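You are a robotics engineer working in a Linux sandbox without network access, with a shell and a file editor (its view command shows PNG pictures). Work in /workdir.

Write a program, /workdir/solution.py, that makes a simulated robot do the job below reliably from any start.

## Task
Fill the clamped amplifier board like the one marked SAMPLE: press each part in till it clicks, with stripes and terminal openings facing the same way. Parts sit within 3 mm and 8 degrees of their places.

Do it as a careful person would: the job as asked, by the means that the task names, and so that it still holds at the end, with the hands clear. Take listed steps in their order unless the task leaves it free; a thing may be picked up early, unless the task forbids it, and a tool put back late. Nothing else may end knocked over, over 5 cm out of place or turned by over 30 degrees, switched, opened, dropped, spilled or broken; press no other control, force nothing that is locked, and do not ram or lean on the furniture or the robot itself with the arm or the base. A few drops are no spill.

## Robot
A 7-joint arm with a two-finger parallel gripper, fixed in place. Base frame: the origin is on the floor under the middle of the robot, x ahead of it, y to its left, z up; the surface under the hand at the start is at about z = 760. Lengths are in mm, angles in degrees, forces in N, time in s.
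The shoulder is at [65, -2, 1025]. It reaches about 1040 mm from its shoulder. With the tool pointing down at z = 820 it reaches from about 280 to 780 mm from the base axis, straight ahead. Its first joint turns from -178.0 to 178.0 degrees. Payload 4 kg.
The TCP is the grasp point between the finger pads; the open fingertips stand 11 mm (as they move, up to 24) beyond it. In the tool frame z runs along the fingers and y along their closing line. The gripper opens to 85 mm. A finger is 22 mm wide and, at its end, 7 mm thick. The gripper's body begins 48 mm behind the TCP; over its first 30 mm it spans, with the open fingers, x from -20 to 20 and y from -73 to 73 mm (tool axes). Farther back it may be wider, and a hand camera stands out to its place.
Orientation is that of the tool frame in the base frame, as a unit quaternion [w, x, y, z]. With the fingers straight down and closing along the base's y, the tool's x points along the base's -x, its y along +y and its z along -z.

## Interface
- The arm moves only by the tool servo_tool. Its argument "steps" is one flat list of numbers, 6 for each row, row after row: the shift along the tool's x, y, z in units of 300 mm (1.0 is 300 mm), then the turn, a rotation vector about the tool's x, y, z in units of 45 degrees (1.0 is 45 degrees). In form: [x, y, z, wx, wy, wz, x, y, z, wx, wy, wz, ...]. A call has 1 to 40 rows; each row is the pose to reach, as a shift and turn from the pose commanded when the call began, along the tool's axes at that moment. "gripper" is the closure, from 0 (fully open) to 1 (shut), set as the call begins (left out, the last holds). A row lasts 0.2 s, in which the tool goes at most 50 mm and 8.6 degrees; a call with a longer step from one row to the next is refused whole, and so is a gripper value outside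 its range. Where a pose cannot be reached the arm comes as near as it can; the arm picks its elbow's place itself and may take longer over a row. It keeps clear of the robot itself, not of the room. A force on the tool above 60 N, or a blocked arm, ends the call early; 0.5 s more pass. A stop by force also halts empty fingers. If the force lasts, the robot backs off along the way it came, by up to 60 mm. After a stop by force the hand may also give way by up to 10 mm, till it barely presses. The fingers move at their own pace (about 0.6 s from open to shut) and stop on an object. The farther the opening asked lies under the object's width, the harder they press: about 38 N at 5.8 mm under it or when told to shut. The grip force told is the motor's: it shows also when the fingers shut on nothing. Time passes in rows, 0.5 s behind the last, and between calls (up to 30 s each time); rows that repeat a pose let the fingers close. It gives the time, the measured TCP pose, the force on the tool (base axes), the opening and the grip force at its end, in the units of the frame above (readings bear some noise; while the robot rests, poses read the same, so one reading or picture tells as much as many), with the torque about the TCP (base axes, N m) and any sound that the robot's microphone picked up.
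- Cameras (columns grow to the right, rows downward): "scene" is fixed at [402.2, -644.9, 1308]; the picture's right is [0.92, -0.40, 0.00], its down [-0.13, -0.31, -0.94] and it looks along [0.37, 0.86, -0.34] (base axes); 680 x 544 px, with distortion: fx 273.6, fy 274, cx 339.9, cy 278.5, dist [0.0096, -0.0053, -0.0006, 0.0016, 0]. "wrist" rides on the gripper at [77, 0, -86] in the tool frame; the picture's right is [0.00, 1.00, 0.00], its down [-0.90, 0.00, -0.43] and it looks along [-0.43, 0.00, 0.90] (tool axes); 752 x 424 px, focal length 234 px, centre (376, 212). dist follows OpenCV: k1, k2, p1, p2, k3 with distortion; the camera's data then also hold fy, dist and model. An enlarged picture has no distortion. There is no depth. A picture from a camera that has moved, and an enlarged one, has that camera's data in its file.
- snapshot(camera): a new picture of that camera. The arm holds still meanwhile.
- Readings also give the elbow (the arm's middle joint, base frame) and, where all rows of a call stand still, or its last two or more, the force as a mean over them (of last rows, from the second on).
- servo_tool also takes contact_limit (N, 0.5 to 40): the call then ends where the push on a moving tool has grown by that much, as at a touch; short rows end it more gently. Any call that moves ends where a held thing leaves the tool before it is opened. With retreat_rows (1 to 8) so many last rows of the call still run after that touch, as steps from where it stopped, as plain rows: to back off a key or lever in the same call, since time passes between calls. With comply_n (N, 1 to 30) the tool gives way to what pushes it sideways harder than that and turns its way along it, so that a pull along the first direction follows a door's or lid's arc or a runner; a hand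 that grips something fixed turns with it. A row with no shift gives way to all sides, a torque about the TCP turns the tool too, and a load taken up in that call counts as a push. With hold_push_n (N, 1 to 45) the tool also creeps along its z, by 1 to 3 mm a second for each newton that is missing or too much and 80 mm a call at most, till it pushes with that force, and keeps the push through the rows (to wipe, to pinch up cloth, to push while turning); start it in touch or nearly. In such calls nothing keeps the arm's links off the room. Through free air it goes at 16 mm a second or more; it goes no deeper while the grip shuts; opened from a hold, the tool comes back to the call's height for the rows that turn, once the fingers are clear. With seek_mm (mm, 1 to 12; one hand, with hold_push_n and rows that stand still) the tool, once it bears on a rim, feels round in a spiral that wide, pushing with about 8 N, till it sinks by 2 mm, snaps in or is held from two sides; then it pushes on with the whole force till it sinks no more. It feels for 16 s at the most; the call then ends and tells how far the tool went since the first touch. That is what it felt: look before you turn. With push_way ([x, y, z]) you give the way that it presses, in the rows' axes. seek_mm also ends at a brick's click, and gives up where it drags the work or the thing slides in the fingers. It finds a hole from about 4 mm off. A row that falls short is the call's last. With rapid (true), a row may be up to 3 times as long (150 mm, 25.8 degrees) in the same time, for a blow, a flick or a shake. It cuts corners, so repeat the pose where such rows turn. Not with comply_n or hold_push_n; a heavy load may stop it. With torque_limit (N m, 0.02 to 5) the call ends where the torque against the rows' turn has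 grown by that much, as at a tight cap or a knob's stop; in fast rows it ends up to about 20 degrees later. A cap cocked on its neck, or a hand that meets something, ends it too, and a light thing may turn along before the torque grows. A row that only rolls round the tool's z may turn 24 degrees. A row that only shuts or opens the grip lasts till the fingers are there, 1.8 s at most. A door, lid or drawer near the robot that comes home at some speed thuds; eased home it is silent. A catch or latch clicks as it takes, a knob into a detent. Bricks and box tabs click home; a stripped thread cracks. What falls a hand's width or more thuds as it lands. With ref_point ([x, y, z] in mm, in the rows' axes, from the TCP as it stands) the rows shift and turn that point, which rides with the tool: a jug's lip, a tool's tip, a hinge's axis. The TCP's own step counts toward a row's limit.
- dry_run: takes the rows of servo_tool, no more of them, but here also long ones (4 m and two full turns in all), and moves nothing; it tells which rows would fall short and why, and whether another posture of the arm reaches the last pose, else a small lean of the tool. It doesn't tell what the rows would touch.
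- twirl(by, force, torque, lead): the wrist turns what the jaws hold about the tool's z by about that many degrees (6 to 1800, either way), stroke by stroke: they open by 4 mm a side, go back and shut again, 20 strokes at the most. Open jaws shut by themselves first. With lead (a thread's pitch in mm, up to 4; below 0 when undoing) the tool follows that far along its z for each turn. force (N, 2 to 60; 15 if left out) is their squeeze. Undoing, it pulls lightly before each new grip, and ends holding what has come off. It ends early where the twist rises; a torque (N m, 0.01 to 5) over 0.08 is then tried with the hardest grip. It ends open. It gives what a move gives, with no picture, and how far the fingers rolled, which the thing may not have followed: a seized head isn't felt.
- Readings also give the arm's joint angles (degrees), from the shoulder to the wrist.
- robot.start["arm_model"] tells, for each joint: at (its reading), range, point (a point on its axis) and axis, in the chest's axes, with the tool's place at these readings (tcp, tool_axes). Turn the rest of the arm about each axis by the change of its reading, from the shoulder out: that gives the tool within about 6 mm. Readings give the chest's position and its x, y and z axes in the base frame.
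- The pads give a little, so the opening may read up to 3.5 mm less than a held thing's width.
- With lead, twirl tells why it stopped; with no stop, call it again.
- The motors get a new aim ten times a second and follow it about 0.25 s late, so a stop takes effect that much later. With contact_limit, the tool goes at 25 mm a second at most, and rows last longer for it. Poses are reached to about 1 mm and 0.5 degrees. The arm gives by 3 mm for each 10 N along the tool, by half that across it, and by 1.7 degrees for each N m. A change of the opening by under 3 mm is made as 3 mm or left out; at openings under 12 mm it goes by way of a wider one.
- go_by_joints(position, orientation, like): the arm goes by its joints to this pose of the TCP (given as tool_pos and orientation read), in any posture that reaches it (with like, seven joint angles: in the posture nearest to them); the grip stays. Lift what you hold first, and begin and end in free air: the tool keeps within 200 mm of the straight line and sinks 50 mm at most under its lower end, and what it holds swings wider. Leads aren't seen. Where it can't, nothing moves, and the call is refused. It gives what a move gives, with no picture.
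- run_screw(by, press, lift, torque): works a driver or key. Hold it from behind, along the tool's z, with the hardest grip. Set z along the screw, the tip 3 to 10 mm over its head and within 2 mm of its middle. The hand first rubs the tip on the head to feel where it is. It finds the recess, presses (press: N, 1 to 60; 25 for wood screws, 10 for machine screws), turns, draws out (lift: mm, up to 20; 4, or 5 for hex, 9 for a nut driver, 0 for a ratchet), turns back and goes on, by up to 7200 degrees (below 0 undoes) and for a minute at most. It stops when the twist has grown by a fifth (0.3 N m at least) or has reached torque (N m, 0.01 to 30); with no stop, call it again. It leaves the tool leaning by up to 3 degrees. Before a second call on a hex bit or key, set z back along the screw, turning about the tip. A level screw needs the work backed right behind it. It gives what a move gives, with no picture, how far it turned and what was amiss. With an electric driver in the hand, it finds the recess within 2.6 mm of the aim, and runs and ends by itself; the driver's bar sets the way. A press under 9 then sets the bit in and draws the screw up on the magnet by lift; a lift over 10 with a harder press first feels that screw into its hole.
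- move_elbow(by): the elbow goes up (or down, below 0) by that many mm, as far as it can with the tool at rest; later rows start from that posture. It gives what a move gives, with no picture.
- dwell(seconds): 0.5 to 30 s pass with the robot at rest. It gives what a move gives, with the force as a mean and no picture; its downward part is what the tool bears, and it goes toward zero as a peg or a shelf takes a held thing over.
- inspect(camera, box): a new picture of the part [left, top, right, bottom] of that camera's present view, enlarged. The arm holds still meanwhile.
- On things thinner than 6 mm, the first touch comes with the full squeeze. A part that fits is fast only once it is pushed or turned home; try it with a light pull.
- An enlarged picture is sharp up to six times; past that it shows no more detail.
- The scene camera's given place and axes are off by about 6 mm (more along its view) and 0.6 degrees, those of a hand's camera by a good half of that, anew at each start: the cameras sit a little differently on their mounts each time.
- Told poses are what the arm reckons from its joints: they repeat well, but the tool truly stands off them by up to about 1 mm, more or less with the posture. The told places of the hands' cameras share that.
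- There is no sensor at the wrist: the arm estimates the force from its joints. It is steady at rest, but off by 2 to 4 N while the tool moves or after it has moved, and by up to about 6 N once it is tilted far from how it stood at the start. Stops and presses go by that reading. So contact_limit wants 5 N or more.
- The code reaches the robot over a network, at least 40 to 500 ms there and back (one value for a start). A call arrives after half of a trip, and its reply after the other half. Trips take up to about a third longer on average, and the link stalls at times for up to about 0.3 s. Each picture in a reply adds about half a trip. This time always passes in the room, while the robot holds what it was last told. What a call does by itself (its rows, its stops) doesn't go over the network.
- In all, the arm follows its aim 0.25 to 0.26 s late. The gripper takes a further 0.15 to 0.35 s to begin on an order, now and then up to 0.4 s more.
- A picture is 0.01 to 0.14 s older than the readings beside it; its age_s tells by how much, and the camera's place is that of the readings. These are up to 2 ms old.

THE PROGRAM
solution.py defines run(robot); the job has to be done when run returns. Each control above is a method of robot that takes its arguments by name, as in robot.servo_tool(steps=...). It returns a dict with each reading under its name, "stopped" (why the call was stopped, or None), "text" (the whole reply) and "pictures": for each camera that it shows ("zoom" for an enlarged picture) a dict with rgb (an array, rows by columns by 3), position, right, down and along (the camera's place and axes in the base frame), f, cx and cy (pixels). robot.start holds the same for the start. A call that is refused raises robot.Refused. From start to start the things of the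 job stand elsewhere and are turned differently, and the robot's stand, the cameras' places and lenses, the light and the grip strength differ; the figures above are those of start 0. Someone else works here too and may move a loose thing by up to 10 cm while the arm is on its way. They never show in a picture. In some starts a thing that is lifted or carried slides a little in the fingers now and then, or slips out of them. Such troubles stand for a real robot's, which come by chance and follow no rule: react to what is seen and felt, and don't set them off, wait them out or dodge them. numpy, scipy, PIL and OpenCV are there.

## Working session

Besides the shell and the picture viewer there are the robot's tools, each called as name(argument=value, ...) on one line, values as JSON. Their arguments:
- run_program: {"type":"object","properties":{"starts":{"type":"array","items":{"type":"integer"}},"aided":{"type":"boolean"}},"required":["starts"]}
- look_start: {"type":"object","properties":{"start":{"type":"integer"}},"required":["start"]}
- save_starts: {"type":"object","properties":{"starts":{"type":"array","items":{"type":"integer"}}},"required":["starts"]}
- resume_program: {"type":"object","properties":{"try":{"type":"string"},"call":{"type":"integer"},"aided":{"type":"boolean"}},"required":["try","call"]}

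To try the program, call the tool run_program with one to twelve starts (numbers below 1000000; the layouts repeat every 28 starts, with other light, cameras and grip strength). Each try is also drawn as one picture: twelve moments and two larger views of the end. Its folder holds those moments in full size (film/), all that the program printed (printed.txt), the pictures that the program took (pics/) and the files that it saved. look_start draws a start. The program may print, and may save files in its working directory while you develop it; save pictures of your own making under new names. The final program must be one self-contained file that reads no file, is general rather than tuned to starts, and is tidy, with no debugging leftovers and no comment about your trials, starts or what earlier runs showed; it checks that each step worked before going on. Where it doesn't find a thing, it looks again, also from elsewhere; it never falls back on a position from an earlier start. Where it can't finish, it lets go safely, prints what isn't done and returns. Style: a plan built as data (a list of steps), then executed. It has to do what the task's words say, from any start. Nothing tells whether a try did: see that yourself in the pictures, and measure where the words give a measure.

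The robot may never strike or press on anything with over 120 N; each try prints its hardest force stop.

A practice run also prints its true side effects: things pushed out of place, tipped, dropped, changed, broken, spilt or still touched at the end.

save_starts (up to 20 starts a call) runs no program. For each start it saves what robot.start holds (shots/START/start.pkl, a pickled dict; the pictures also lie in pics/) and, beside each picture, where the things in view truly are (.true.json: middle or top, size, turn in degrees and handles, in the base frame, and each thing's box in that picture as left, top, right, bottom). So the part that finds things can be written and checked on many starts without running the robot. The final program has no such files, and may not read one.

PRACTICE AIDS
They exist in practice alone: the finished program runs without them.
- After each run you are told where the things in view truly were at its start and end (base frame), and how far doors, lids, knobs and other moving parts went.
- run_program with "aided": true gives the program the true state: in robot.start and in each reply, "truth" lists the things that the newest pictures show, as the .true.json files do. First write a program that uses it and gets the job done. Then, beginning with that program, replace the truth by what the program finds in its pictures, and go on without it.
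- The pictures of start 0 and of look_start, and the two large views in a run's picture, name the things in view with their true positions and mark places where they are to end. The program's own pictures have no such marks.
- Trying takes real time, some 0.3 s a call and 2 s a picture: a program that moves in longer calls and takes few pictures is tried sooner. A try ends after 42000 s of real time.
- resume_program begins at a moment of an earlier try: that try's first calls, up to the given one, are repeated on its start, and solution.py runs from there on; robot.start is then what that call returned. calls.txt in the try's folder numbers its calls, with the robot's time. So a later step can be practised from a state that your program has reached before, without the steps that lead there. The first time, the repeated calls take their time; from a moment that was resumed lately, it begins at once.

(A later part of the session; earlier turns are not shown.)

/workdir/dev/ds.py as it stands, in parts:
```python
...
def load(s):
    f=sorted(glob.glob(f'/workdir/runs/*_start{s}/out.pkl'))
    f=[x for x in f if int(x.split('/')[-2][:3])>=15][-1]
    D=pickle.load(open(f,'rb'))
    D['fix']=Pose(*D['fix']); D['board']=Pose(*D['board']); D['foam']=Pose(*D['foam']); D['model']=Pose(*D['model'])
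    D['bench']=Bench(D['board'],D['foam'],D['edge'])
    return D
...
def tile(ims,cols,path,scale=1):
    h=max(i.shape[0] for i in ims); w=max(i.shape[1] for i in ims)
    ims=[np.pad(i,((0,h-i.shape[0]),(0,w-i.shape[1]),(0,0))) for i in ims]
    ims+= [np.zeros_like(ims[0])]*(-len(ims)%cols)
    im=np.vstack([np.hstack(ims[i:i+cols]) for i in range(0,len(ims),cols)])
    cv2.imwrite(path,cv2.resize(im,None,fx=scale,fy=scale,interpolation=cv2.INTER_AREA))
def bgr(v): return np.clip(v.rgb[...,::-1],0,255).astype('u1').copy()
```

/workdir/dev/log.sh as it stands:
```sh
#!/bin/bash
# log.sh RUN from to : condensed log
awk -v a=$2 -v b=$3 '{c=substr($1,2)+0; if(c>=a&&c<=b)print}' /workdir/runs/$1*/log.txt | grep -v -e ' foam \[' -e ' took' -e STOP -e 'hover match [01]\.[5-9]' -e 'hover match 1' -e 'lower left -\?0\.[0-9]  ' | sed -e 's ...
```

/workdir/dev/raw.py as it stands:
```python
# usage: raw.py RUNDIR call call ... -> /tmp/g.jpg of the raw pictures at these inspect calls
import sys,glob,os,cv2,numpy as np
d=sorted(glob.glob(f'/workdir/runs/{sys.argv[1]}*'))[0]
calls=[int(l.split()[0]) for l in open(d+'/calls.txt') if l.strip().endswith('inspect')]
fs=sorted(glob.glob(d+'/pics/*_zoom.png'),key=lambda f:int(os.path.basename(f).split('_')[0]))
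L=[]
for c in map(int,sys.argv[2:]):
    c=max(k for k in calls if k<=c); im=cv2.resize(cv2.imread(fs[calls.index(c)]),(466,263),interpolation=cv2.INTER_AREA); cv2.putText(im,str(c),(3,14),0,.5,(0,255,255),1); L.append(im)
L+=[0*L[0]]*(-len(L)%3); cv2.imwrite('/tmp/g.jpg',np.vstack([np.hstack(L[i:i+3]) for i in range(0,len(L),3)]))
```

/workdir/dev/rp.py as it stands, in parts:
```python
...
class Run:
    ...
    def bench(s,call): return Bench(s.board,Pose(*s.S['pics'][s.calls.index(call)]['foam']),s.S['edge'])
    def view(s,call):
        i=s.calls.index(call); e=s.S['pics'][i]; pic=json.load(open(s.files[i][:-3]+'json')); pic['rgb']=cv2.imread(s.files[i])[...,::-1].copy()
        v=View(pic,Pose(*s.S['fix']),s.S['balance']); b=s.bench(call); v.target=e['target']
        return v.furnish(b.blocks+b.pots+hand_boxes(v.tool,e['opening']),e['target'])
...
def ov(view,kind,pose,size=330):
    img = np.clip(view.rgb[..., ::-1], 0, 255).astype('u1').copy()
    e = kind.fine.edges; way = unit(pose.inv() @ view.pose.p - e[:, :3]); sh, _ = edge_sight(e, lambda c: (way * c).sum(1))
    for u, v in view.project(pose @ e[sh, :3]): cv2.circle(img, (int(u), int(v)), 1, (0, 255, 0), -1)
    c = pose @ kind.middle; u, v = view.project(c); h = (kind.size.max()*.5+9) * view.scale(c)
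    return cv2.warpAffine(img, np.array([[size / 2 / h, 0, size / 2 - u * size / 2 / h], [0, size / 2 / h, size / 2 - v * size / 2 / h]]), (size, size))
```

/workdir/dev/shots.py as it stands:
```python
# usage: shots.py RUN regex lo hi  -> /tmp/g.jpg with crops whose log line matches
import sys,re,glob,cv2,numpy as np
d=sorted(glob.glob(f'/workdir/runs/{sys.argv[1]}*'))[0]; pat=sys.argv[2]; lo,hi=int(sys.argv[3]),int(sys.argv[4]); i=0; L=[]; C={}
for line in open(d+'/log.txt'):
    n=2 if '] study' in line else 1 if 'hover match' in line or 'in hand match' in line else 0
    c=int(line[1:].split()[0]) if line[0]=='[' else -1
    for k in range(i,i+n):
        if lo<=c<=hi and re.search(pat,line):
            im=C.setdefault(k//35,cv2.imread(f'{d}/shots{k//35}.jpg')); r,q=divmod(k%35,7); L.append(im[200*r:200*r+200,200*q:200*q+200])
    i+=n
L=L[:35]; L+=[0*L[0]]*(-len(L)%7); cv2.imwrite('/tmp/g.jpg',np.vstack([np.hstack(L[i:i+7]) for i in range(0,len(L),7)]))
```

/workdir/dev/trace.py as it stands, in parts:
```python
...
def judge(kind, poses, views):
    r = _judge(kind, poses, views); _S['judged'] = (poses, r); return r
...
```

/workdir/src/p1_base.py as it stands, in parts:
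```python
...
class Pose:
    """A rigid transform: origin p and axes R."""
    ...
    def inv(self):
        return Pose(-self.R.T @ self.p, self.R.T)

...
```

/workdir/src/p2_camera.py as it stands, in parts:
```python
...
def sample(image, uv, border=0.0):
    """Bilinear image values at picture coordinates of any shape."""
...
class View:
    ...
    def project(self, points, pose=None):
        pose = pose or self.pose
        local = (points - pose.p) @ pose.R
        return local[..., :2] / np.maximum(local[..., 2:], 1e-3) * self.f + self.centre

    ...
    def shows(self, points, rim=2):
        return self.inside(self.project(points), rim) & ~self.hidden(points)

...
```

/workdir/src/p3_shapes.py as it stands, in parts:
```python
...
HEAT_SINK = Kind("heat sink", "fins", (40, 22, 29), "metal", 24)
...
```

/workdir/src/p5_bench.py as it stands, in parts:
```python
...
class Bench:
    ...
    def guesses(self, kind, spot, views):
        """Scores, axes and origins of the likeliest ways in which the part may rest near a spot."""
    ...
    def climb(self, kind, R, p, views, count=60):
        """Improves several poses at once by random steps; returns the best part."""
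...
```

```bash
cd /workdir; cat > /tmp/a.py <<'E'
exec(open('/workdir/dev/rp.py').read())
np.set_printoptions(suppress=True,precision=2,linewidth=200)
r=Run(28,1); V=[r.view(c) for c in (192,194,196,198)]; b=r.bench(198)
st=r.S['states']; print(sorted(st)[:12])
k=HEAT_SINK; c=V[0].target; print(b.foam.inv()@c)
for p in st[178]['parts']: print(p[0], (b.foam.inv()@Pose(*p[1])).p, round(p[2],2))
for n in (2,3,4):
  for off in ([0,0,0],[13,4,0]):
    g=b.guesses(k,c+b.foam.R@off,V[:n]); p=b.climb(k,*g[1:],V[:n]); print(n,off,g[0],b.foam.inv()@p.centre,p.score,judge(k,[p.pose],V[:n]))
    if n==4: cv2.imwrite(f'/tmp/o{off[0]}.png',np.hstack([ov(v,k,p.pose) for v in V]))
cv2.imwrite('/tmp/h.png',np.vstack([cv2.imread('/tmp/o0.png'),cv2.imread('/tmp/o13.png')]))
E
python /tmp/a.py
```

```text
[148, 154, 168, 172, 178, 310, 311, 329, 330, 336, 351, 370]
[ 0. -8. 11.]
relay [ 108.67 -130.34   -6.11] 0.77
relay [  -4.71 -104.89   -6.05] 0.75
film capacitor [157.84  -6.56  -9.04] 0.74
blue fuse [-194.57  -73.41   -6.5 ] 0.74
film capacitor [145.46 -42.63  -8.93] 0.73
red fuse [149.35  48.56 -11.43] 0.72
large capacitor [-149.14 -117.11   -1.66] 0.71
terminal block [171.52 -97.15  -7.96] 0.7
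choke [ 40.08 115.66  -5.08] 0.66
choke [  56.47 -112.04   -5.07] 0.65
large capacitor [-149.59   70.38    3.09] 0.79
purple capacitor [ -38.31 -104.85   -7.55] 0.71
knob [-53.13 133.62 -12.12] 0.76
green capacitor [ -89.71 -134.05   -8.02] 0.75
green capacitor [-133.18   26.7    -7.86] 0.69
terminal block [   0.47 -133.51   -8.12] 0.62
heat sink [208.29  33.04  -3.09] 1.01
2 [0, 0, 0] [123.54 114.65 114.65  98.73  89.35  56.71] [-1.84 -7.07 17.87] 0.2848487905710472 (array([64.74]), array([0.34]))
2 [13, 4, 0] [104.62 104.62  70.75  63.09  50.78  47.72] [-0.94 -6.79 19.24] 0.29969632804906027 (array([72.41]), array([0.36]))
3 [0, 0, 0] [121.75 121.75 112.05  95.7   73.24  45.81] [-1.87 -7.88 17.92] 0.2504145875870541 (array([46.91]), array([0.31]))
3 [13, 4, 0] [105.2  105.2   75.34  53.4   41.04  29.61] [-1.91 -9.95 20.2 ] 0.24583008059848332 (array([36.27]), array([0.31]))
4 [0, 0, 0] [125.48 125.48 107.57  96.23  64.83  44.21] [-2.08 -8.65 16.42] 0.26278744732371856 (array([52.45]), array([0.32]))
4 [13, 4, 0] [111.23 111.23  79.21  50.16  37.56  20.73] [-2.22 -8.55 16.03] 0.2801005446648553 (array([60.04]), array([0.34]))
```

View /tmp/h.png

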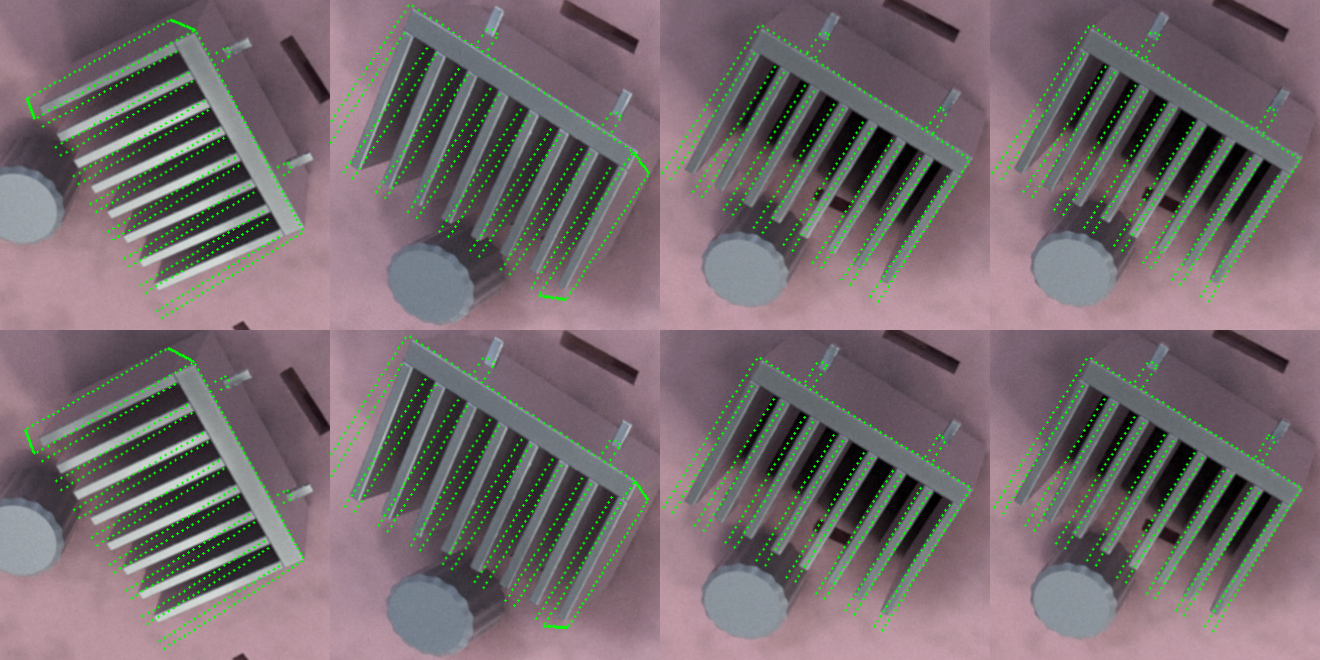

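```bash
cd /workdir; dev/log.sh 028_start1 0 160; python dev/raw.py 028_start1 46 48 54 56 58 150 152 154 174; cat runs/028_start1/printed.txt | head -20
```

```text
[26] sample C1:l6/26 C2:l6/29 HS1:h5 L1:c6 L2:c3 F1:r6/133 F2:b6/108 C3:g6/44 C5:p6/42 C6:p5/33 C4:g5/34 C7:f7 C8:f4 J1:t3/19
[62] knob at [235.2 200.7 -4.7] t100 s0.50 m9.4 176
[66] knob at [-77.1 -68.6 5.8] t0 s0.89 m0.2 53
[70] large cap at [-133.3 81.6 0.6] t98 s0.79 m0.6 3 E [0.2 1.1 0.6] y2 t98
[74] purple cap at [-22.3 -107.9 -7.6] t90 s0.71 m0.2 2 E [-0.5 0.9 1.1] y-90 t90
[78] knob at [-50.6 134.6 -4.3] t12 s0.76 m1.3 23
[82] green cap at [-74.1 -129.8 -8. ] t90 s0.75 m0.8 2 E [-0. 0.6 0.6] y-89 t90
[88] green cap at [-126.7 15.6 -7.9] t90 s0.69 m0.0 0 E [0.5 0.6 0.7] y108 t90
[94] NOT FOUND term at [247.6 206.2 -4.8] t17 s0.39 
[100] term at [12.3 -138.7 -8.1] t90 s0.62 m0.6 0 E [0.3 1. 0.5] y-0 t90
[148] found 18 missing ['purple cap'] low []
[148] == VOL
[154] knob at [-84.5 -67.9 5.7] t1 s0.86 m7.4 54
[154] PLAN insert knob lean 0 w 16.0 m0.86
fit HS1: there is no room to take the heat sink
fit HS1: there is no room to take the heat sink
fit BASS: the knob does not sit still in the fingers
fit BASS: there is no room to take the knob
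fit C4: the green capacitor does not find its holes
fit C4: the green capacitor does not find its holes
fit F1: the red fuse is not between the fingers
fit C6: the purple capacitor has something in the fingers' way
fit C6: the purple capacitor has something in the fingers' way
fit HS1: there is no room to take the heat sink
fit HS1: the pins of the heat sink do not find the slot
END fitted 15 real s 5617 {'serv': 4114, 'snap': 2, 'insp': 483, 'move': 43, 'go_b': 2} troubles 14 MB 653 cpu 619
```

View /tmp/g.jpg

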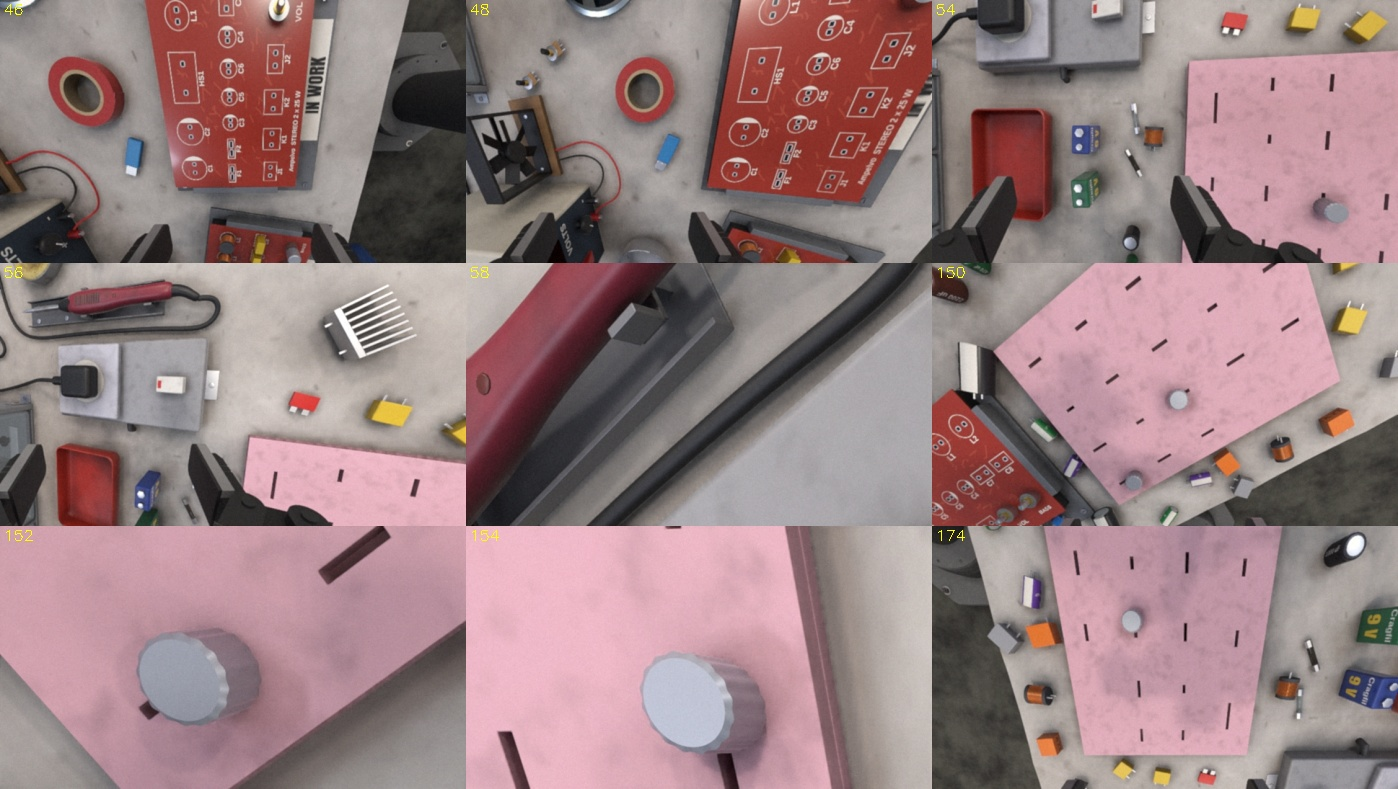

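```bash
cd /workdir; cat src/p2_camera.py; sed -n 130,295p src/p3_shapes.py
```

```text
# ---------------------------------------------------------------- pictures

MOUNT = Pose([76.8, 0, -85.9], about(Y, -25.5) @ about(Z, 90))
WIDTH, HEIGHT, FOCAL = 752, 424, 234.0
PAINTS = ["red", "blue", "yellow", "orange", "green", "purple", "dark", "grey", "white", "metal", "pin", "any"]
HUES = {"red": (358, 13), "blue": (212, 18), "yellow": (48, 13), "orange": (22, 13), "green": (135, 40),
        "purple": (270, 26)}


def sample(image, uv, border=0.0):
    """Bilinear image values at picture coordinates of any shape."""
    flat = np.nan_to_num(uv.reshape(-1, 2) - 0.5, nan=-9).clip(-9, 9999).astype(np.float32)
    count = len(flat)
    grid = np.zeros((count // 1000 + 1, 1000, 2), np.float32)
    grid.reshape(-1, 2)[:count] = flat
    values = cv2.remap(image, grid, None, cv2.INTER_LINEAR, borderValue=(border,) * 4)
    return values.reshape(-1, *image.shape[2:])[:count].reshape(uv.shape[:-1] + image.shape[2:])


def blur(image, sigma):
    return cv2.GaussianBlur(image, (0, 0), sigma)


def disc(radius):
    span = np.arange(-int(radius), int(radius) + 1)
    return (np.hypot(*np.meshgrid(span, span)) <= radius + 0.3).astype(np.uint8)


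def morph(mask, operation, radius):
    return cv2.morphologyEx(mask.astype(np.uint8), operation, disc(radius)) > 0


def ramp(values, zero, one):
    return np.clip((values - zero) / (one - zero), 0, 1)


def pink(rgb):
    r, g, b = np.moveaxis(rgb + 1.0, -1, 0)
    return (r > 1.12 * g) & (b > g + 0.15 * (r - g)) & (b < 1.05 * r) & (g > 0.55 * r) & (r > 60)


def crimson(rgb):
    r, g, b = np.moveaxis(rgb + 1.0, -1, 0)
    return (r > 1.4 * g) & (r > 1.35 * b) & (r > 45) & ~pink(rgb)


class View:
    """A picture with its camera's place, and the maps that are made from it."""

    def __init__(self, picture, correction=Pose(), balance=1.0):
        axes = np.array([picture["right"], picture["down"], picture["along"]]).T
        told = Pose(picture["position"], rot(rotvec(axes)))
        self.pose, self.tool = told @ correction, told @ MOUNT.inv()
        self.f, self.centre = picture["f"], np.array([picture["cx"], picture["cy"]])
        self.raw = picture["rgb"]
        self.gain = np.float32(balance * 185 / max(np.percentile((self.raw[::4, ::4] * balance).max(-1), 75), 30))
        self.size = np.array(self.raw.shape[1::-1])

    @property
    def rgb(self):
        return self.raw * self.gain

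    def project(self, points, pose=None):
        pose = pose or self.pose
        local = (points - pose.p) @ pose.R
        return local[..., :2] / np.maximum(local[..., 2:], 1e-3) * self.f + self.centre

    def rays(self, uv):
        flat = (uv - self.centre) / self.f
        return np.concatenate([flat, np.ones_like(flat[..., :1])], -1) @ self.pose.R.T

    def ground(self, uv, z):
        """Where the rays through these pixels meet the level z."""
        rays = self.rays(uv)
        return self.pose.p + rays * ((z - self.pose.p[2]) / np.minimum(rays[..., 2:], -1e-3))

    def inside(self, uv, rim=2):
        return ((uv > rim) & (uv < self.size - rim)).all(-1)

    def scale(self, point):
        """Pixels per mm at that point."""
        return self.f / max((point - self.pose.p) @ self.pose.R[:, 2], 1.0)

    def furnish(self, blocks, target):
        """Notes for each pixel which known block it shows, how far that is off, and its paint."""
        self.zoom = self.scale(target)
        rays = self.rays(np.indices(self.size // 2).T * 2.0 + 1)
        depth, owner = np.full(rays.shape[:2], 3000, np.float32), np.zeros(rays.shape[:2], np.uint8)
        for number, block in enumerate(blocks, 1):
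            uv = self.project(block.corners()) / 2
            (left, top), (right, bottom) = np.clip([uv.min(0), uv.max(0) + 2], 0, self.size // 2).astype(int)
            window = np.s_[top:bottom, left:right]
            reach = block.hit(self.pose.p, rays[window])
            owner[window][reach < depth[window]] = number
            depth[window] = np.minimum(depth[window], reach)
        self.depth, self.owner = (image.repeat(2, 0).repeat(2, 1) for image in (depth, owner))
        self.backdrops = ["dark"] + [block.paint for block in blocks]
        return self

    def backdrop(self, *names):
        """Where known blocks with one of these paints show, unless parts hide them."""
        return np.isin(self.backdrops, names)[self.owner]

    def hidden(self, points):
        """Whether known blocks stand between the camera and the points."""
        u, v = np.moveaxis(np.clip(self.project(points), 0, self.size - 1).astype(int), -1, 0)
        return self.depth[v, u] < (points - self.pose.p) @ self.pose.R[:, 2] - 2.5

    def shows(self, points, rim=2):
        return self.inside(self.project(points), rim) & ~self.hidden(points)

    @cached_property
    def tone(self):
        return blur(np.log(self.rgb + 12), max(0.7, 0.13 * self.zoom))

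    def slopes(self):
        """The strength of the picture's edges against its grain, and twice their normals' angle."""
        smooth = blur(self.tone, max(0.7, 0.13 * self.zoom))
        across, down = cv2.Sobel(smooth, -1, 1, 0), cv2.Sobel(smooth, -1, 0, 1)
        xx, xy, yy = (across * across).sum(-1), (across * down).sum(-1), (down * down).sum(-1)
        size = np.sqrt(xx + yy)
        return size / (np.median(size[::3, ::3]) + 0.03 / max(1, 0.2 * self.zoom)), np.arctan2(2 * xy, xx - yy)

    @cached_property
    def edges(self):
        """Edge directions as double-angle vectors, spread widely and narrowly."""
        size, double = self.slopes()
        pixels = np.indices(self.size).T + 0.5
        step = np.stack([np.cos(double / 2), np.sin(double / 2)], -1)
        ridge = (size > sample(size, pixels + step)) & (size >= sample(size, pixels - step))
        strength = ridge * ramp(size, 1.1, 3.5) * ~self.backdrop("hand")
        lines = (strength[..., None] * np.stack([np.cos(double), np.sin(double)], -1)).astype(np.float32)
        maps = []
        for sigma in (1.3 * self.zoom, max(1.0, 0.4 * self.zoom)):
            spread = blur(lines, sigma) * np.float32(2.5 * sigma)
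            maps.append(spread / np.maximum(np.linalg.norm(spread, axis=-1, keepdims=True), 1))
        return np.array(maps, np.float16)

    @cached_property
    def bluish(self):
        """How much bluer than the table round about a pixel is, from 0 to 1."""
        smooth = blur(self.rgb + 12, 0.9 * self.zoom)
        blue = np.log(smooth[..., 2] / smooth[..., 0])
        table = (np.abs(blue) < 0.16) & (smooth[..., 1] > 95) & self.backdrop("table")
        coded = np.clip(128 + 600 * np.where(table, blue, 0.02), 0, 255).astype(np.uint8)
        around = (cv2.medianBlur(coded, min(int(48 * self.zoom) | 1, 251)) - 128.0) / 600
        return ramp(blue - around, 0.01, 0.05).astype(np.float16)

    @cached_property
    def bare(self):
        """Where the bare foam shows, or the bare table: a wide, plain stretch that reaches the furniture."""
        smooth = blur(self.rgb, 1.5)
        walls = morph(self.slopes()[0] > 1.9, cv2.MORPH_CLOSE, 2)
        count, labels = cv2.connectedComponents((~walls).astype(np.uint8), connectivity=4)
        table = self.backdrop("table") & ~walls
        gap = cv2.distanceTransform(self.backdrop("table", "hand").astype(np.uint8), cv2.DIST_L2, 3)
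        area, border = (np.bincount(labels[mask], None, count) / self.zoom ** 2
                        for mask in (table, table & (gap < 12 * self.zoom)))
        wide = (area > 600) & ((border > 150) | (area == area.max()))
        neutral = (smooth.max(-1) < 1.2 * smooth.min(-1)) & (smooth[..., 1] > 65)
        bare = (wide[labels] & ~walls & neutral & (self.bluish < 0.9)) | (pink(smooth) & self.backdrop("foam"))
        return ~morph(morph(~bare, cv2.MORPH_OPEN, min(2.2 * self.zoom, 9)), cv2.MORPH_ERODE, 2)

    @cached_property
    def paints(self):
        """For each paint: 100 where it stands out from the backdrop, 0 where it tells nothing, -100 where absent."""
        hue, saturation, value = cv2.split(cv2.cvtColor(blur(self.rgb, 0.8), cv2.COLOR_RGB2HSV))
        foamless = ~pink(self.rgb)
        vivid = ramp(saturation, 0.24, 0.4) * ramp(value, 15, 35)
        match = {name: vivid * ramp(np.abs(wrap(hue - middle)), 1.4 * width, 0.8 * width)
                 for name, (middle, width) in HUES.items()}
        neutral = ramp(saturation, 0.36, 0.2) * foamless
        match["dark"] = ramp(value, 125, 85) * ramp(saturation * value, 45, 25)
        match["metal"] = neutral * ramp(value, 35, 65)
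        match["grey"] = match["metal"] * np.maximum(self.bluish, self.backdrop("foam", "red"))
        match["white"] = match["pin"] = neutral * ramp(value, 70, 130)
        match["any"] = 1 - vivid * ramp(value, 60, 100) * foamless
        maps = []
        for name in PAINTS:
            news = np.where(self.backdrop(name), 0.15, 1.0)
            if name not in HUES:
                news = np.where(self.backdrop("dark"), np.minimum(news, 0.5), news)
                news = np.where(self.bare, 0.5 if name == "grey" else -0.3, news)
            news = {"any": 0.3 + 0.4 * news, "pin": 0}.get(name, news)
            maps.append((100 * (match[name] * (1 + news) - 1)).astype(np.int8))
        return np.stack(maps, -1)

    def patches(self, paint, size):
        """How much of a paint shows within about `size` mm of each pixel, from 0 to 1."""
        return blur(self.paints[..., PAINTS.index(paint)].clip(0) * np.float32(0.01), size * self.zoom)
            self.dot([x, 0, -depth], -Z, 40, "pin")
        tip = corners + [x, 0, -length]
        for a, b in zip(tip, np.roll(tip, -1, 0)):
            self.line(a, b, unit(np.cross(b - a, Z)), -Z, OUTLINE, weight, -Z, -np.sin(np.arctan(length / shade)))

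    def finish(self):
        self.skin = np.array(self.skin, np.float32).reshape(-1, 8)
        self.edges = np.array(self.edges, np.float32)
        return self


class Kind:
    """A kind of part. Its frame: origin under the body's middle, z up, x along its row of pins."""

    def __init__(self, name, style, size, paint, spacing=0.0, pin_width=PIN_WIDTH):
        self.name, self.style, self.paint, self.spacing, self.pin_width = name, style, paint, spacing, pin_width
        self.size = np.array(size, float)
        self.width, self.depth, self.height = size
        self.low, self.high = self.size * [-0.5, -0.5, 0], self.size * [0.5, 0.5, 1]
        self.round = style in ("can", "choke", "knob")
        self.keyed = style in ("can", "terminal")
        self.pin = PIN if spacing else 0.0
        self.middle = Z * self.height / 2
        self.rough, self.fine = self.build(max(2.5, self.width / 7)), self.build(1.0)
        base = circle(self.width / 2, 16) if self.round else rectangle(self.width, self.depth)
        self.body = np.vstack([base, base + self.height * Z])
        self.tips = np.array([[x, 0, -self.pin] for x in (-spacing / 2, spacing / 2)])
        self.hull = np.vstack([self.body, self.tips])
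        self.cloud = np.vstack([self.hull, self.tips * [1, 1, 0.5]] + [base + t * self.height * Z for t in (0.25, 0.5, 0.75)])
        self.points = np.vstack([self.fine.skin[:, :3]] + [self.tips * [1, 1, t] for t in (0.2, 0.4, 0.75, 1)])
        rolls = np.arange(0, 360, 10 if self.round and spacing else 180)
        turns = np.concatenate([about(Z, rolls), about(X, 180) @ about(Z, rolls)])
        if abs(self.depth - self.height) < 4 and not self.round:
            turns = np.concatenate([turns, about(X, 90) @ turns])
        slips = np.arange(-6, 6.1, 1) if style == "fins" else [0]
        self.twins = [Pose(self.middle + slip * X, turn) @ Pose(-self.middle) for turn in turns for slip in slips]

    def build(self, pitch):
        shape = Shape(pitch)
        getattr(self, "build_" + self.style)(shape)
        for x in (-self.spacing / 2, self.spacing / 2) if self.spacing else ():
            shape.pin(x, self.pin_width, (self.width + self.depth) / 4)
        return shape.finish()

    def chamfered(self, chamfer):
        radius, top = self.width / 2, self.height
        return [(0, 0), (radius - chamfer, 0), (radius, chamfer), (radius, top - chamfer), (radius - chamfer, top),
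                (0, top)]

    def build_block(self, shape):
        shape.block_edges(self.low, self.high)
        shape.block_faces(self.low, self.high, self.paint)

    def build_terminal(self, shape):
        """A block with two brass screws on top and two openings toward -y."""
        def paint(point, normal):
            near = abs(abs(point[0]) - 5) < 2.4
            if near and normal[2] > 0.5 and abs(point[1]) < 2.4:
                return "yellow"
            return "dark" if near and normal[1] < -0.5 and 2 < point[2] < 8 else "grey"
        shape.block_edges(self.low, self.high)
        shape.block_faces(self.low, self.high, paint)
        for x in (-5, 5):
            shape.mark(circle(2.4, 8, self.height) + x * X, Z)
            shape.mark(rectangle(5, 6)[:, [0, 2, 1]] + [x, -self.depth / 2, 5], -Y)

    def build_can(self, shape):
        """A sleeved cylinder with a bare top and a white stripe toward +x."""
        radius, stripe = self.width / 2, 28.0
        lid = 0.82 * radius - 1

        def paint(point, normal):
            if normal[2] > 0.9 and np.hypot(*point[:2]) < lid:
                return "metal"
            return "white" if normal[2] > -0.9 and abs(heading(point)) < stripe else self.paint
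        shape.lathe(self.chamfered(0.2 + radius / 14), paint)
        shape.ring(lid, self.height, (0, 1), (0, 1))
        for out in about(Z, np.array([-stripe, stripe])) @ X:
            shape.line(out * radius + Z, out * radius + Z * (self.height - 1), out, out, weight=1.5)
            shape.line(out * lid + Z * self.height, out * (radius - 0.4) + Z * self.height, Z, Z, weight=4.0)

    def build_choke(self, shape):
        """Copper windings between two dark flanges."""
        radius, top, flange = self.width / 2, self.height, 3.0
        shape.lathe([(0, 0), (radius, 0), (radius, flange), (radius, top - flange), (radius, top), (0, top)],
                    lambda point, normal: "orange" if flange < point[2] < top - flange else "dark")

    def build_knob(self, shape):
        """A ribbed cylinder with a bore underneath."""
        def paint(point, normal):
            if normal[2] < -0.9 and np.hypot(*point[:2]) < 3:
                return "dark"
            return "grey" if abs(normal[2]) > 0.9 else "any"
        shape.lathe(self.chamfered(1.0), paint)
        shape.ring(3.4, 0, (0, -1), (0, -1), weight=2.0)

    def build_fins(self, shape):
        """A base plate with eight fins across it."""
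        plate, fin = 4.0, 1.6
        pitch = (self.width - fin) / 7

        def paint(point, normal):
            aside = abs(wrap(point[0] - pitch / 2, pitch))
            if point[2] < plate or abs(normal[0]) > 0.5 or (shape.pitch < 2 and aside < 0.7):
                return "metal"
            return "dark" if shape.pitch < 2 and aside > 1.7 else "any"
        shape.block_faces(self.low, self.high, paint)
        shape.block_edges(self.low, [*self.high[:2], plate], bevel=0)
        shape.edges = [edge for edge in shape.edges if edge[2] < plate - 0.2]
        for x, side in product(np.linspace(-1, 1, 8) * (self.width - fin) / 2, (-1, 1)):
            at = np.array([x + side * fin / 2, self.depth / 2, self.height])
            outer = abs(at[0]) > self.width / 2 - 0.1
            weight = 1.0 if outer else 0.3
            shape.line(at * [1, -1, 1], at, Z, side * X if outer else Z, weight=weight)
            for way in (-1, 1):
                top = at * [1, way, 1]
                shape.line([*top[:2], plate], top, way * Y, side * X if outer else way * Y, weight=weight)

    def squared(self, R, normal):
        """The nearest axes with which the part lies flat against a plane with that normal."""
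        own = normal @ R
        if self.round and abs(own[2]) < 0.7:
            flat = unit(own * [1, 1, 0])
        else:
            flat = np.sign(own) * (np.abs(own) == np.abs(own).max())
        return rot(shortest_turn(R @ flat, normal)) @ R

    def rests(self):
        """The ways it can lie or stand, before turning about the vertical."""
        rolls = {"can": range(0, 360, 45), "choke": (0, 45, 90, 135), "knob": (0,), "terminal": (0, 90, 180)}
        lying = [about(X, 90) @ about(Z, roll) for roll in rolls.get(self.style, (0, 90))]
        return np.array(lying + [np.eye(3), about(X, 180)])


RED_FUSE = Kind("red fuse", "block", (19, 5, 12), "red", 9.2, 5.2)
BLUE_FUSE = Kind("blue fuse", "block", (19, 5, 12), "blue", 9.2, 5.2)
FILM = Kind("film capacitor", "block", (18, 10, 15), "yellow", 11)
RELAY = Kind("relay", "block", (20, 16, 16), "orange", 12)
TERMINAL = Kind("terminal block", "terminal", (20, 12, 15), "grey", 10)
GREEN_CAN = Kind("green capacitor", "can", (13, 13, 20), "green", 5.2)
PURPLE_CAN = Kind("purple capacitor", "can", (13, 13, 20), "purple", 5.2)
BIG_CAN = Kind("large capacitor", "can", (25, 25, 35.2), "dark", 10)
CHOKE = Kind("choke", "choke", (18, 18, 18.2), "orange", 8)
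HEAT_SINK = Kind("heat sink", "fins", (40, 22, 29), "metal", 24)
KNOB = Kind("knob", "knob", (16, 16, 16), "grey")
KINDS = [RED_FUSE, BLUE_FUSE, FILM, RELAY, GREEN_CAN, PURPLE_CAN, CHOKE, BIG_CAN, HEAT_SINK, TERMINAL, KNOB]


class Place:
    """A place on the board's drawing, and the kinds of parts that fit its holes."""

    def __init__(self, name, x, y, *kinds):
        self.name, self.at, self.kinds = name, Pose([x, y, KNOB_SEAT if KNOB in kinds else 0]), kinds


KNOB_SEAT = 10.5
FUSES, SLIM_CANS = (RED_FUSE, BLUE_FUSE), (GREEN_CAN, PURPLE_CAN)
PLACES = [Place("C1", -82, 45, BIG_CAN), Place("C2", -42, 45, BIG_CAN), Place("HS1", 7, 45, HEAT_SINK),
          Place("L1", 54, 45, CHOKE), Place("L2", 86, 45, CHOKE),
          Place("F1", -88, 3, *FUSES), Place("F2", -60, 3, *FUSES),
          Place("C3", -33, 3, *SLIM_CANS), Place("C5", -9, 3, *SLIM_CANS), Place("C6", 15, 3, *SLIM_CANS),
          Place("C4", 39, 3, *SLIM_CANS), Place("C7", 64, 3, FILM), Place("C8", 90, 3, FILM),
          Place("J1", -86, -40, TERMINAL), Place("K1", -50, -40, RELAY), Place("K2", -14, -40, RELAY),
          Place("J2", 22, -40, TERMINAL), Place("VOL", 56, -40, KNOB), Place("BASS", 88, -40, KNOB)]
HOLES = np.array([place.at.p + tip * [1, 1, 0] for place in PLACES if KNOB not in place.kinds
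                  for tip in place.kinds[0].tips])
```

```bash
cd /workdir; dev/log.sh 028_start1 1030 1160 | cut -c1-120; echo ......; dev/log.sh 028_start1 1275 1315; echo .....; dev/log.sh 028_start1 1400 1520 | grep -v -e 'NOT F'
```

```text
[1034] green cap at [0.1 17.3 9.8] t0 s0.52 m1.0 2
[1034] PLAN insert green cap lean 0 w 13.0 m0.86
[1041] ih [0. 0.1 0. ] turn -0.0 
[1043] L 1.3 touch
[1044] seek [-1.2, -3.3, -0.1] None
[1047] L 1.3 touch
[1048] seek [-1.8, -3.0, 0.0] None
[1051] L 1.0 touch
[1052] seek [-1.7, -2.8, 0.0] None
[1055] L 1.3 touch
[1056] seek [-1.0, -3.7, 0.0] None
[1059] L 1.1 touch
[1060] seek [-3.0, 2.8, -0.1] None
[1061] TROUBLE the green cap does not find its holes J [56. 55. 29. 66. -26. 65. -86.]
[1074] green cap at [-1.3 17.9 8.4] t1 s0.55 m1.7 2
[1074] == C4
[1082] green cap at [-1.2 17.5 8.7] t1 s0.56 m0.5 138
[1082] PLAN insert green cap lean 1 w 13.0 m0.59
[1091] foam came along False t43 12.9
[1095] ih [-0.1 -0. -0.1] turn -0.0 
[1098] seek [-3.2, 2.4, 0.0] None
[1102] seek [-1.3, -2.9, 0.0] None
[1105] L -0.1 touch
[1106] seek [-1.4, -3.6, 0.0] None
[1109] L -0.0 touch
[1110] seek [-2.6, 3.0, 0.0] None
[1113] L 0.2 touch
[1114] seek [-0.3, 5.1, 0.0] None
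[1115] TROUBLE the green cap does not find its holes J [35. 55. -17. 64. 15. 63. 53.]
[1119] L -1.3
[1126] green cap at [-48.3 18.4 9.1] t0 s0.69 m1.1 82
[1126] == F1
[1132] red fuse at [153.2 44. -11.5] t90 s0.85 m0.5 2 E [-0.5 1.2 0.1] y2 t90
[1132] PLAN lay red fuse lean 45 w 19.0 m0.02
[1139] L -1.3
[1147] red fuse at [23.1 -29.4 2.6] t80 s0.82 m2.8 12 E [-0.2 1.6 0.8] y3 t90
[1147] PLAN lay red fuse lean 8 w 19.0 m0.34
[1151] TROUBLE the red fuse is not between the fingers J [11. 53. -16. 72. 19. 50. 65.]
[1158] red fuse at [28.9 -19.8 2.5] t90 s0.83 m11.5 13 E [-0.3 2. 1.1] y1 t90
[1158] == F1
......
[1275] seek [-0.5, -0.8, -1.1] snap sank
[1276] INS blue fuse 15 off [-0.1 -0.7 1.3]
[1278] == C6
[1286] purple cap at [-130.8 -31.2 -7.6] t90 s0.80 m5.9 33 E [0.4 0.4 1. ] y-0 t90
[1286] PLAN lay purple cap lean 0 w 20.8 m0.43
[1289] L 11.3 touch
[1289] TROUBLE the purple cap has something in the fingers' way J [19. 54. -27. 75. 26. 56. 85.]
[1296] purple cap at [-131.2 -31.9 -8.2] t89 s0.73 m1.0 1 E [-0.3 0.2 0.3] y1 t90
[1296] == C6
[1310] purple cap at [-131.9 -32.7 -8.2] t87 s0.71 m0.3 3 E [-0.1 0.3 0.2] y5 t90
[1310] PLAN lay purple cap lean 0 w 20.8 m0.41
[1313] L 11.5 touch
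[1313] TROUBLE the purple cap has something in the fingers' way J [39. 51. 12. 76. -12. 54. -69.]
.....
[1401] L -2.9
[1421] heat sink at [328. 154.1 10.5] t69 s0.44 m8.4 24
[1421] DRAG [-8.5 8.5 0. ] lean 50
[1423] L -3.4
[1469] heat sink at [-131.9 24.1 3.3] t124 s0.83 m1.5 179 E [0.2 0.2 0.5] y0 t124
[1469] found 4 missing [] low ['knob at [230.4 203.5 -4.7] t101 s0.49']
[1475] heat sink at [-132.3 23.7 3.4] t124 s0.81 m0.2 180 E [0.1 0.2 0.7] y0 t124
[1475] PLAN lay heat sink! lean 30 w 40.0 m0.58
[1478] L 2.8
[1482] L -1.5
[1492] heat sink at [13. -3.6 10.5] t90 s0.72 m1.2 1 E [0.5 1.6 1.1] y0 t90
[1492] PLAN stand heat sink! lean 64 w 40.0 m0.43
[1500] ih [0.1 -0. 0.1] turn -0.0 E [1.1 0.1 0.3] y0 t1
[1502] L 14.0 touch
[1502] TROUBLE the pins of the heat sink do not find the slot J [-14. 75. -72. 65. -110. -55. -3.]
[1505] L -0.0 touch
[1516] heat sink at [13.6 -4.2 10.5] t90 s0.74 m0.6 1 E [0.6 1.8 1.1] y0 t90
[1516] == BASS
```

```bash
cd /workdir; python dev/shots.py 028_start1 'green|hand' 1030 1116; cp /tmp/g.jpg /tmp/g1.jpg; python dev/raw.py 028_start1 1046 1074 1147 1149 1286 1288 1308 1490 1500
```

```text
(no output)
```

View /tmp/g.jpg

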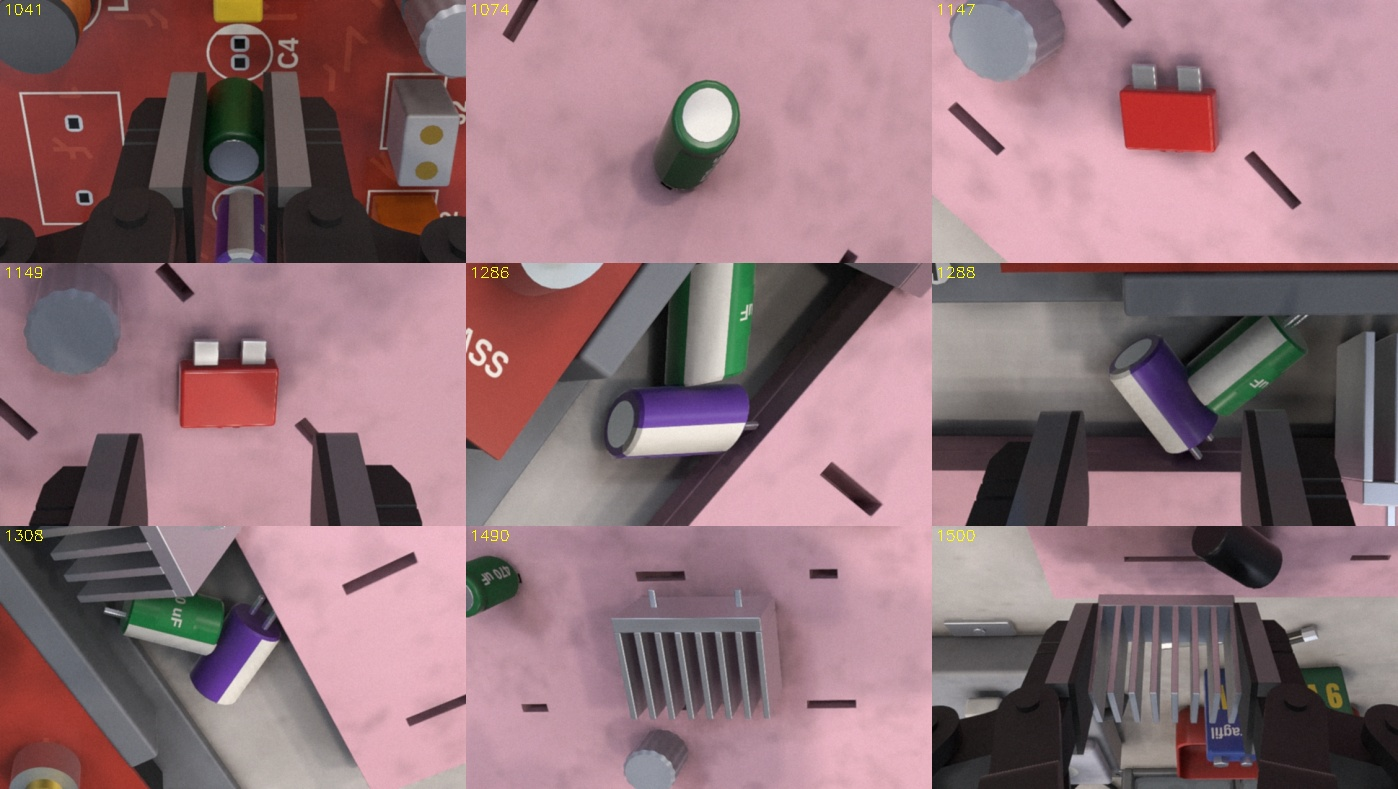

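```bash
cd /workdir; dev/log.sh 028_start1 940 1030 | cut -c1-120; python - <<'E'
import json,glob,collections
D=collections.defaultdict(list)
for s in range(28):
    seen=set()
    for f in glob.glob(f'/workdir/shots/{s}/pics/*.true.json'):
        T=json.load(open(f)); T=T if isinstance(T,list) else T.get('things',T)
        for t in T:
            key=(t['name'],tuple(t.get('centre',t.get('top',[]))))
            if key in seen: continue
            seen.add(key); D[t['name']].append((s,t.get('size'),t.get('tilt',0)))
for k,v in D.items(): print(k,len(v),sorted({tuple(x[1] or ()) for x in v})[:6],sorted({x[2] for x in v})[:5])
E
cat dev/ds.py | head -40; ls runs
```

```text
[947] relay at [46.8 -24.4 7.8] t0 s1.03 m0.3 1 E [-0.6 0. 0.4] y0 t0
[947] PLAN insert relay lean 0 w 16.0 m0.81
[955] ih [0.1 -0. 0.1] turn -0.0 E [1.7 -0.2 0. ] y0 t0
[957] L 2.6 touch
[958] seek [-0.6, -0.2, -1.3] snap sank
[959] INS relay 12 off [-0.7 -0.5 1.3]
[961] == C2
[967] large cap at [-143.6 91.2 0.9] t101 s0.77 m0.3 3 E [-0.7 0.8 0.1] y1 t102
[967] PLAN lay large cap lean 0 w 25.0 m0.71
[974] L 13.1 touch
[982] large cap at [-12. -0.1 11.6] t90 s0.62 m3.9 28 E [-0.2 1.3 0.2] y1 t90
[982] PLAN stand large cap lean 64 w 25.0 m0.49
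[989] ih [0.2 -0. 0.1] turn -0.0 E [1.3 0.2 0.8] y-1 t0
[991] L -1.0
[997] large cap at [47.9 -22.6 17.5] t0 s0.72 m0.9 1 E [-0.2 1.2 0.2] y0 t0
[997] PLAN insert large cap lean 0 w 25.0 m0.93
[1005] ih [0.1 0.1 0.1] turn 0.0 E [-0.1 0.5 -0.7] y0 t0
[1007] L 2.7
[1008] seek [-0.1, -0.5, -1.4] snap sank
[1009] INS large cap 13 off [0.6 -0.3 1. ]
[1011] == C4
[1017] green cap at [-85.6 135.1 -4.2] t2 s0.64 m0.4 2
[1017] PLAN stand green cap lean 15 w 13.0 m0.46
[1024] ih [-0. -0. -0.] turn -0.0 
[1026] L -1.0
red plug fuse 27 [(19.0, 5.0, 18.0)] [90]
blue plug fuse 28 [(19.0, 5.0, 18.0)] [0, 90, 113, 180]
yellow film capacitor 56 [(18.0, 10.0, 21.0)] [0, 1, 90, 92, 93]
grey terminal block 56 [(20.0, 12.0, 21.0)] [0, 90]
orange relay 56 [(20.0, 16.0, 22.0)] [0, 9, 90]
copper choke 56 [(18.0, 18.0, 24.0)] [0, 1, 72, 90, 114]
slim green capacitor 56 [(13.0, 13.0, 26.0)] [0, 1, 90, 95, 117]
slim purple capacitor 56 [(13.0, 13.0, 26.0)] [0, 90]
heat sink 28 [(40.0, 22.0, 35.0)] [0, 1, 25, 90, 95]
large black capacitor 29 [(25.0, 25.0, 41.0)] [0, 89, 90, 98, 99]
exec(open('/workdir/dev/ld.py').read())
import os
def load(s):
    f=sorted(glob.glob(f'/workdir/runs/*_start{s}/out.pkl'))
    f=[x for x in f if int(x.split('/')[-2][:3])>=15][-1]
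    D=pickle.load(open(f,'rb'))
    D['fix']=Pose(*D['fix']); D['board']=Pose(*D['board']); D['foam']=Pose(*D['foam']); D['model']=Pose(*D['model'])
    D['bench']=Bench(D['board'],D['foam'],D['edge'])
    return D
def mkview(D,e,blocks=(),furn=True):
    told=Pose(*e['tool'])@MOUNT
    pic=dict(rgb=e['rgb'],position=told.p,right=told.R[:,0],down=told.R[:,1],along=told.R[:,2],f=e['f'],cx=e['centre'][0],cy=e['centre'][1])
    v=View(pic,D['fix'],D['balance']); b=D['bench']
    if e['target'] is None: return v
    return v.furnish([*b.blocks,*b.pots,*blocks,*hand_boxes(v.tool,85.)],e['target'])
def views(D,stage,**k): return [mkview(D,e,**k) for e in D['log'] if e['stage']==stage]
def tile(ims,cols,path,scale=1):
    h=max(i.shape[0] for i in ims); w=max(i.shape[1] for i in ims)
    ims=[np.pad(i,((0,h-i.shape[0]),(0,w-i.shape[1]),(0,0))) for i in ims]
    ims+= [np.zeros_like(ims[0])]*(-len(ims)%cols)
    im=np.vstack([np.hstack(ims[i:i+cols]) for i in range(0,len(ims),cols)])
    cv2.imwrite(path,cv2.resize(im,None,fx=scale,fy=scale,interpolation=cv2.INTER_AREA))
def bgr(v): return np.clip(v.rgb[...,::-1],0,255).astype('u1').copy()
003_start4
004_start0
005_start0
006_start2
007_start0
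007_start5
008_start0
008_start1
008_start2
008_start3
008_start4
008_start5
009_start0
010_start5
011_start5
012_start5
013_start5
014_start5
015_start20
015_start6
016_start6
017_start6
018_start6
019_start6
020_start6
021_start6
022_start6
023_start3
024_start0
024_start3
025_start0
025_start17
025_start22
025_start6
026_start1
026_start10
026_start19
026_start20
026_start24
026_start27
026_start5
026_start7
027_start19
028_start1
028_start2
028_start27
028_start4
028_start5
028_start7
```

```bash
cd /workdir; cat > /tmp/a.py <<'E'
exec(open('/workdir/dev/rp.py').read())
ims=[]
for n,s in [(28,1),(28,2),(28,4),(28,5),(28,7),(28,27),(26,10),(26,19),(26,20),(26,24),(25,0),(25,17),(25,22),(25,6),(24,3)]:
    r=Run(n,s); 
    P=[p for p in r.S['pics'] if p['foam'] is not None]
    foam=Pose(*P[8]['foam']); 
    xs,ys=np.arange(-300,260,.8),np.arange(260,80,-.8)
    G=foam@np.stack(np.broadcast_arrays(xs,ys[:,None],-6.0),-1)
    best=np.full(G.shape[:2],1e9); img=np.zeros(G.shape[:2]+(3,),'u1')
    for p in P[6:24]:
        if (foam.inv()@p['target'])[1]<60 or abs((foam.inv()@p['target'])[2]+10)>.5: continue
        v=r.view(p['call']); d=np.linalg.norm((G-v.pose.p)[...,:2],axis=-1); ok=v.shows(G,3)&(d<best); best[ok]=d[ok]; img[ok]=sample(bgr(v),v.project(G))[ok]
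    cv2.putText(img,str(s),(3,16),0,.6,(0,255,255),2); ims.append(img)
tile(ims[:14],2,'/tmp/g.jpg')
E
python /tmp/a.py
```

```text
(no output)
```

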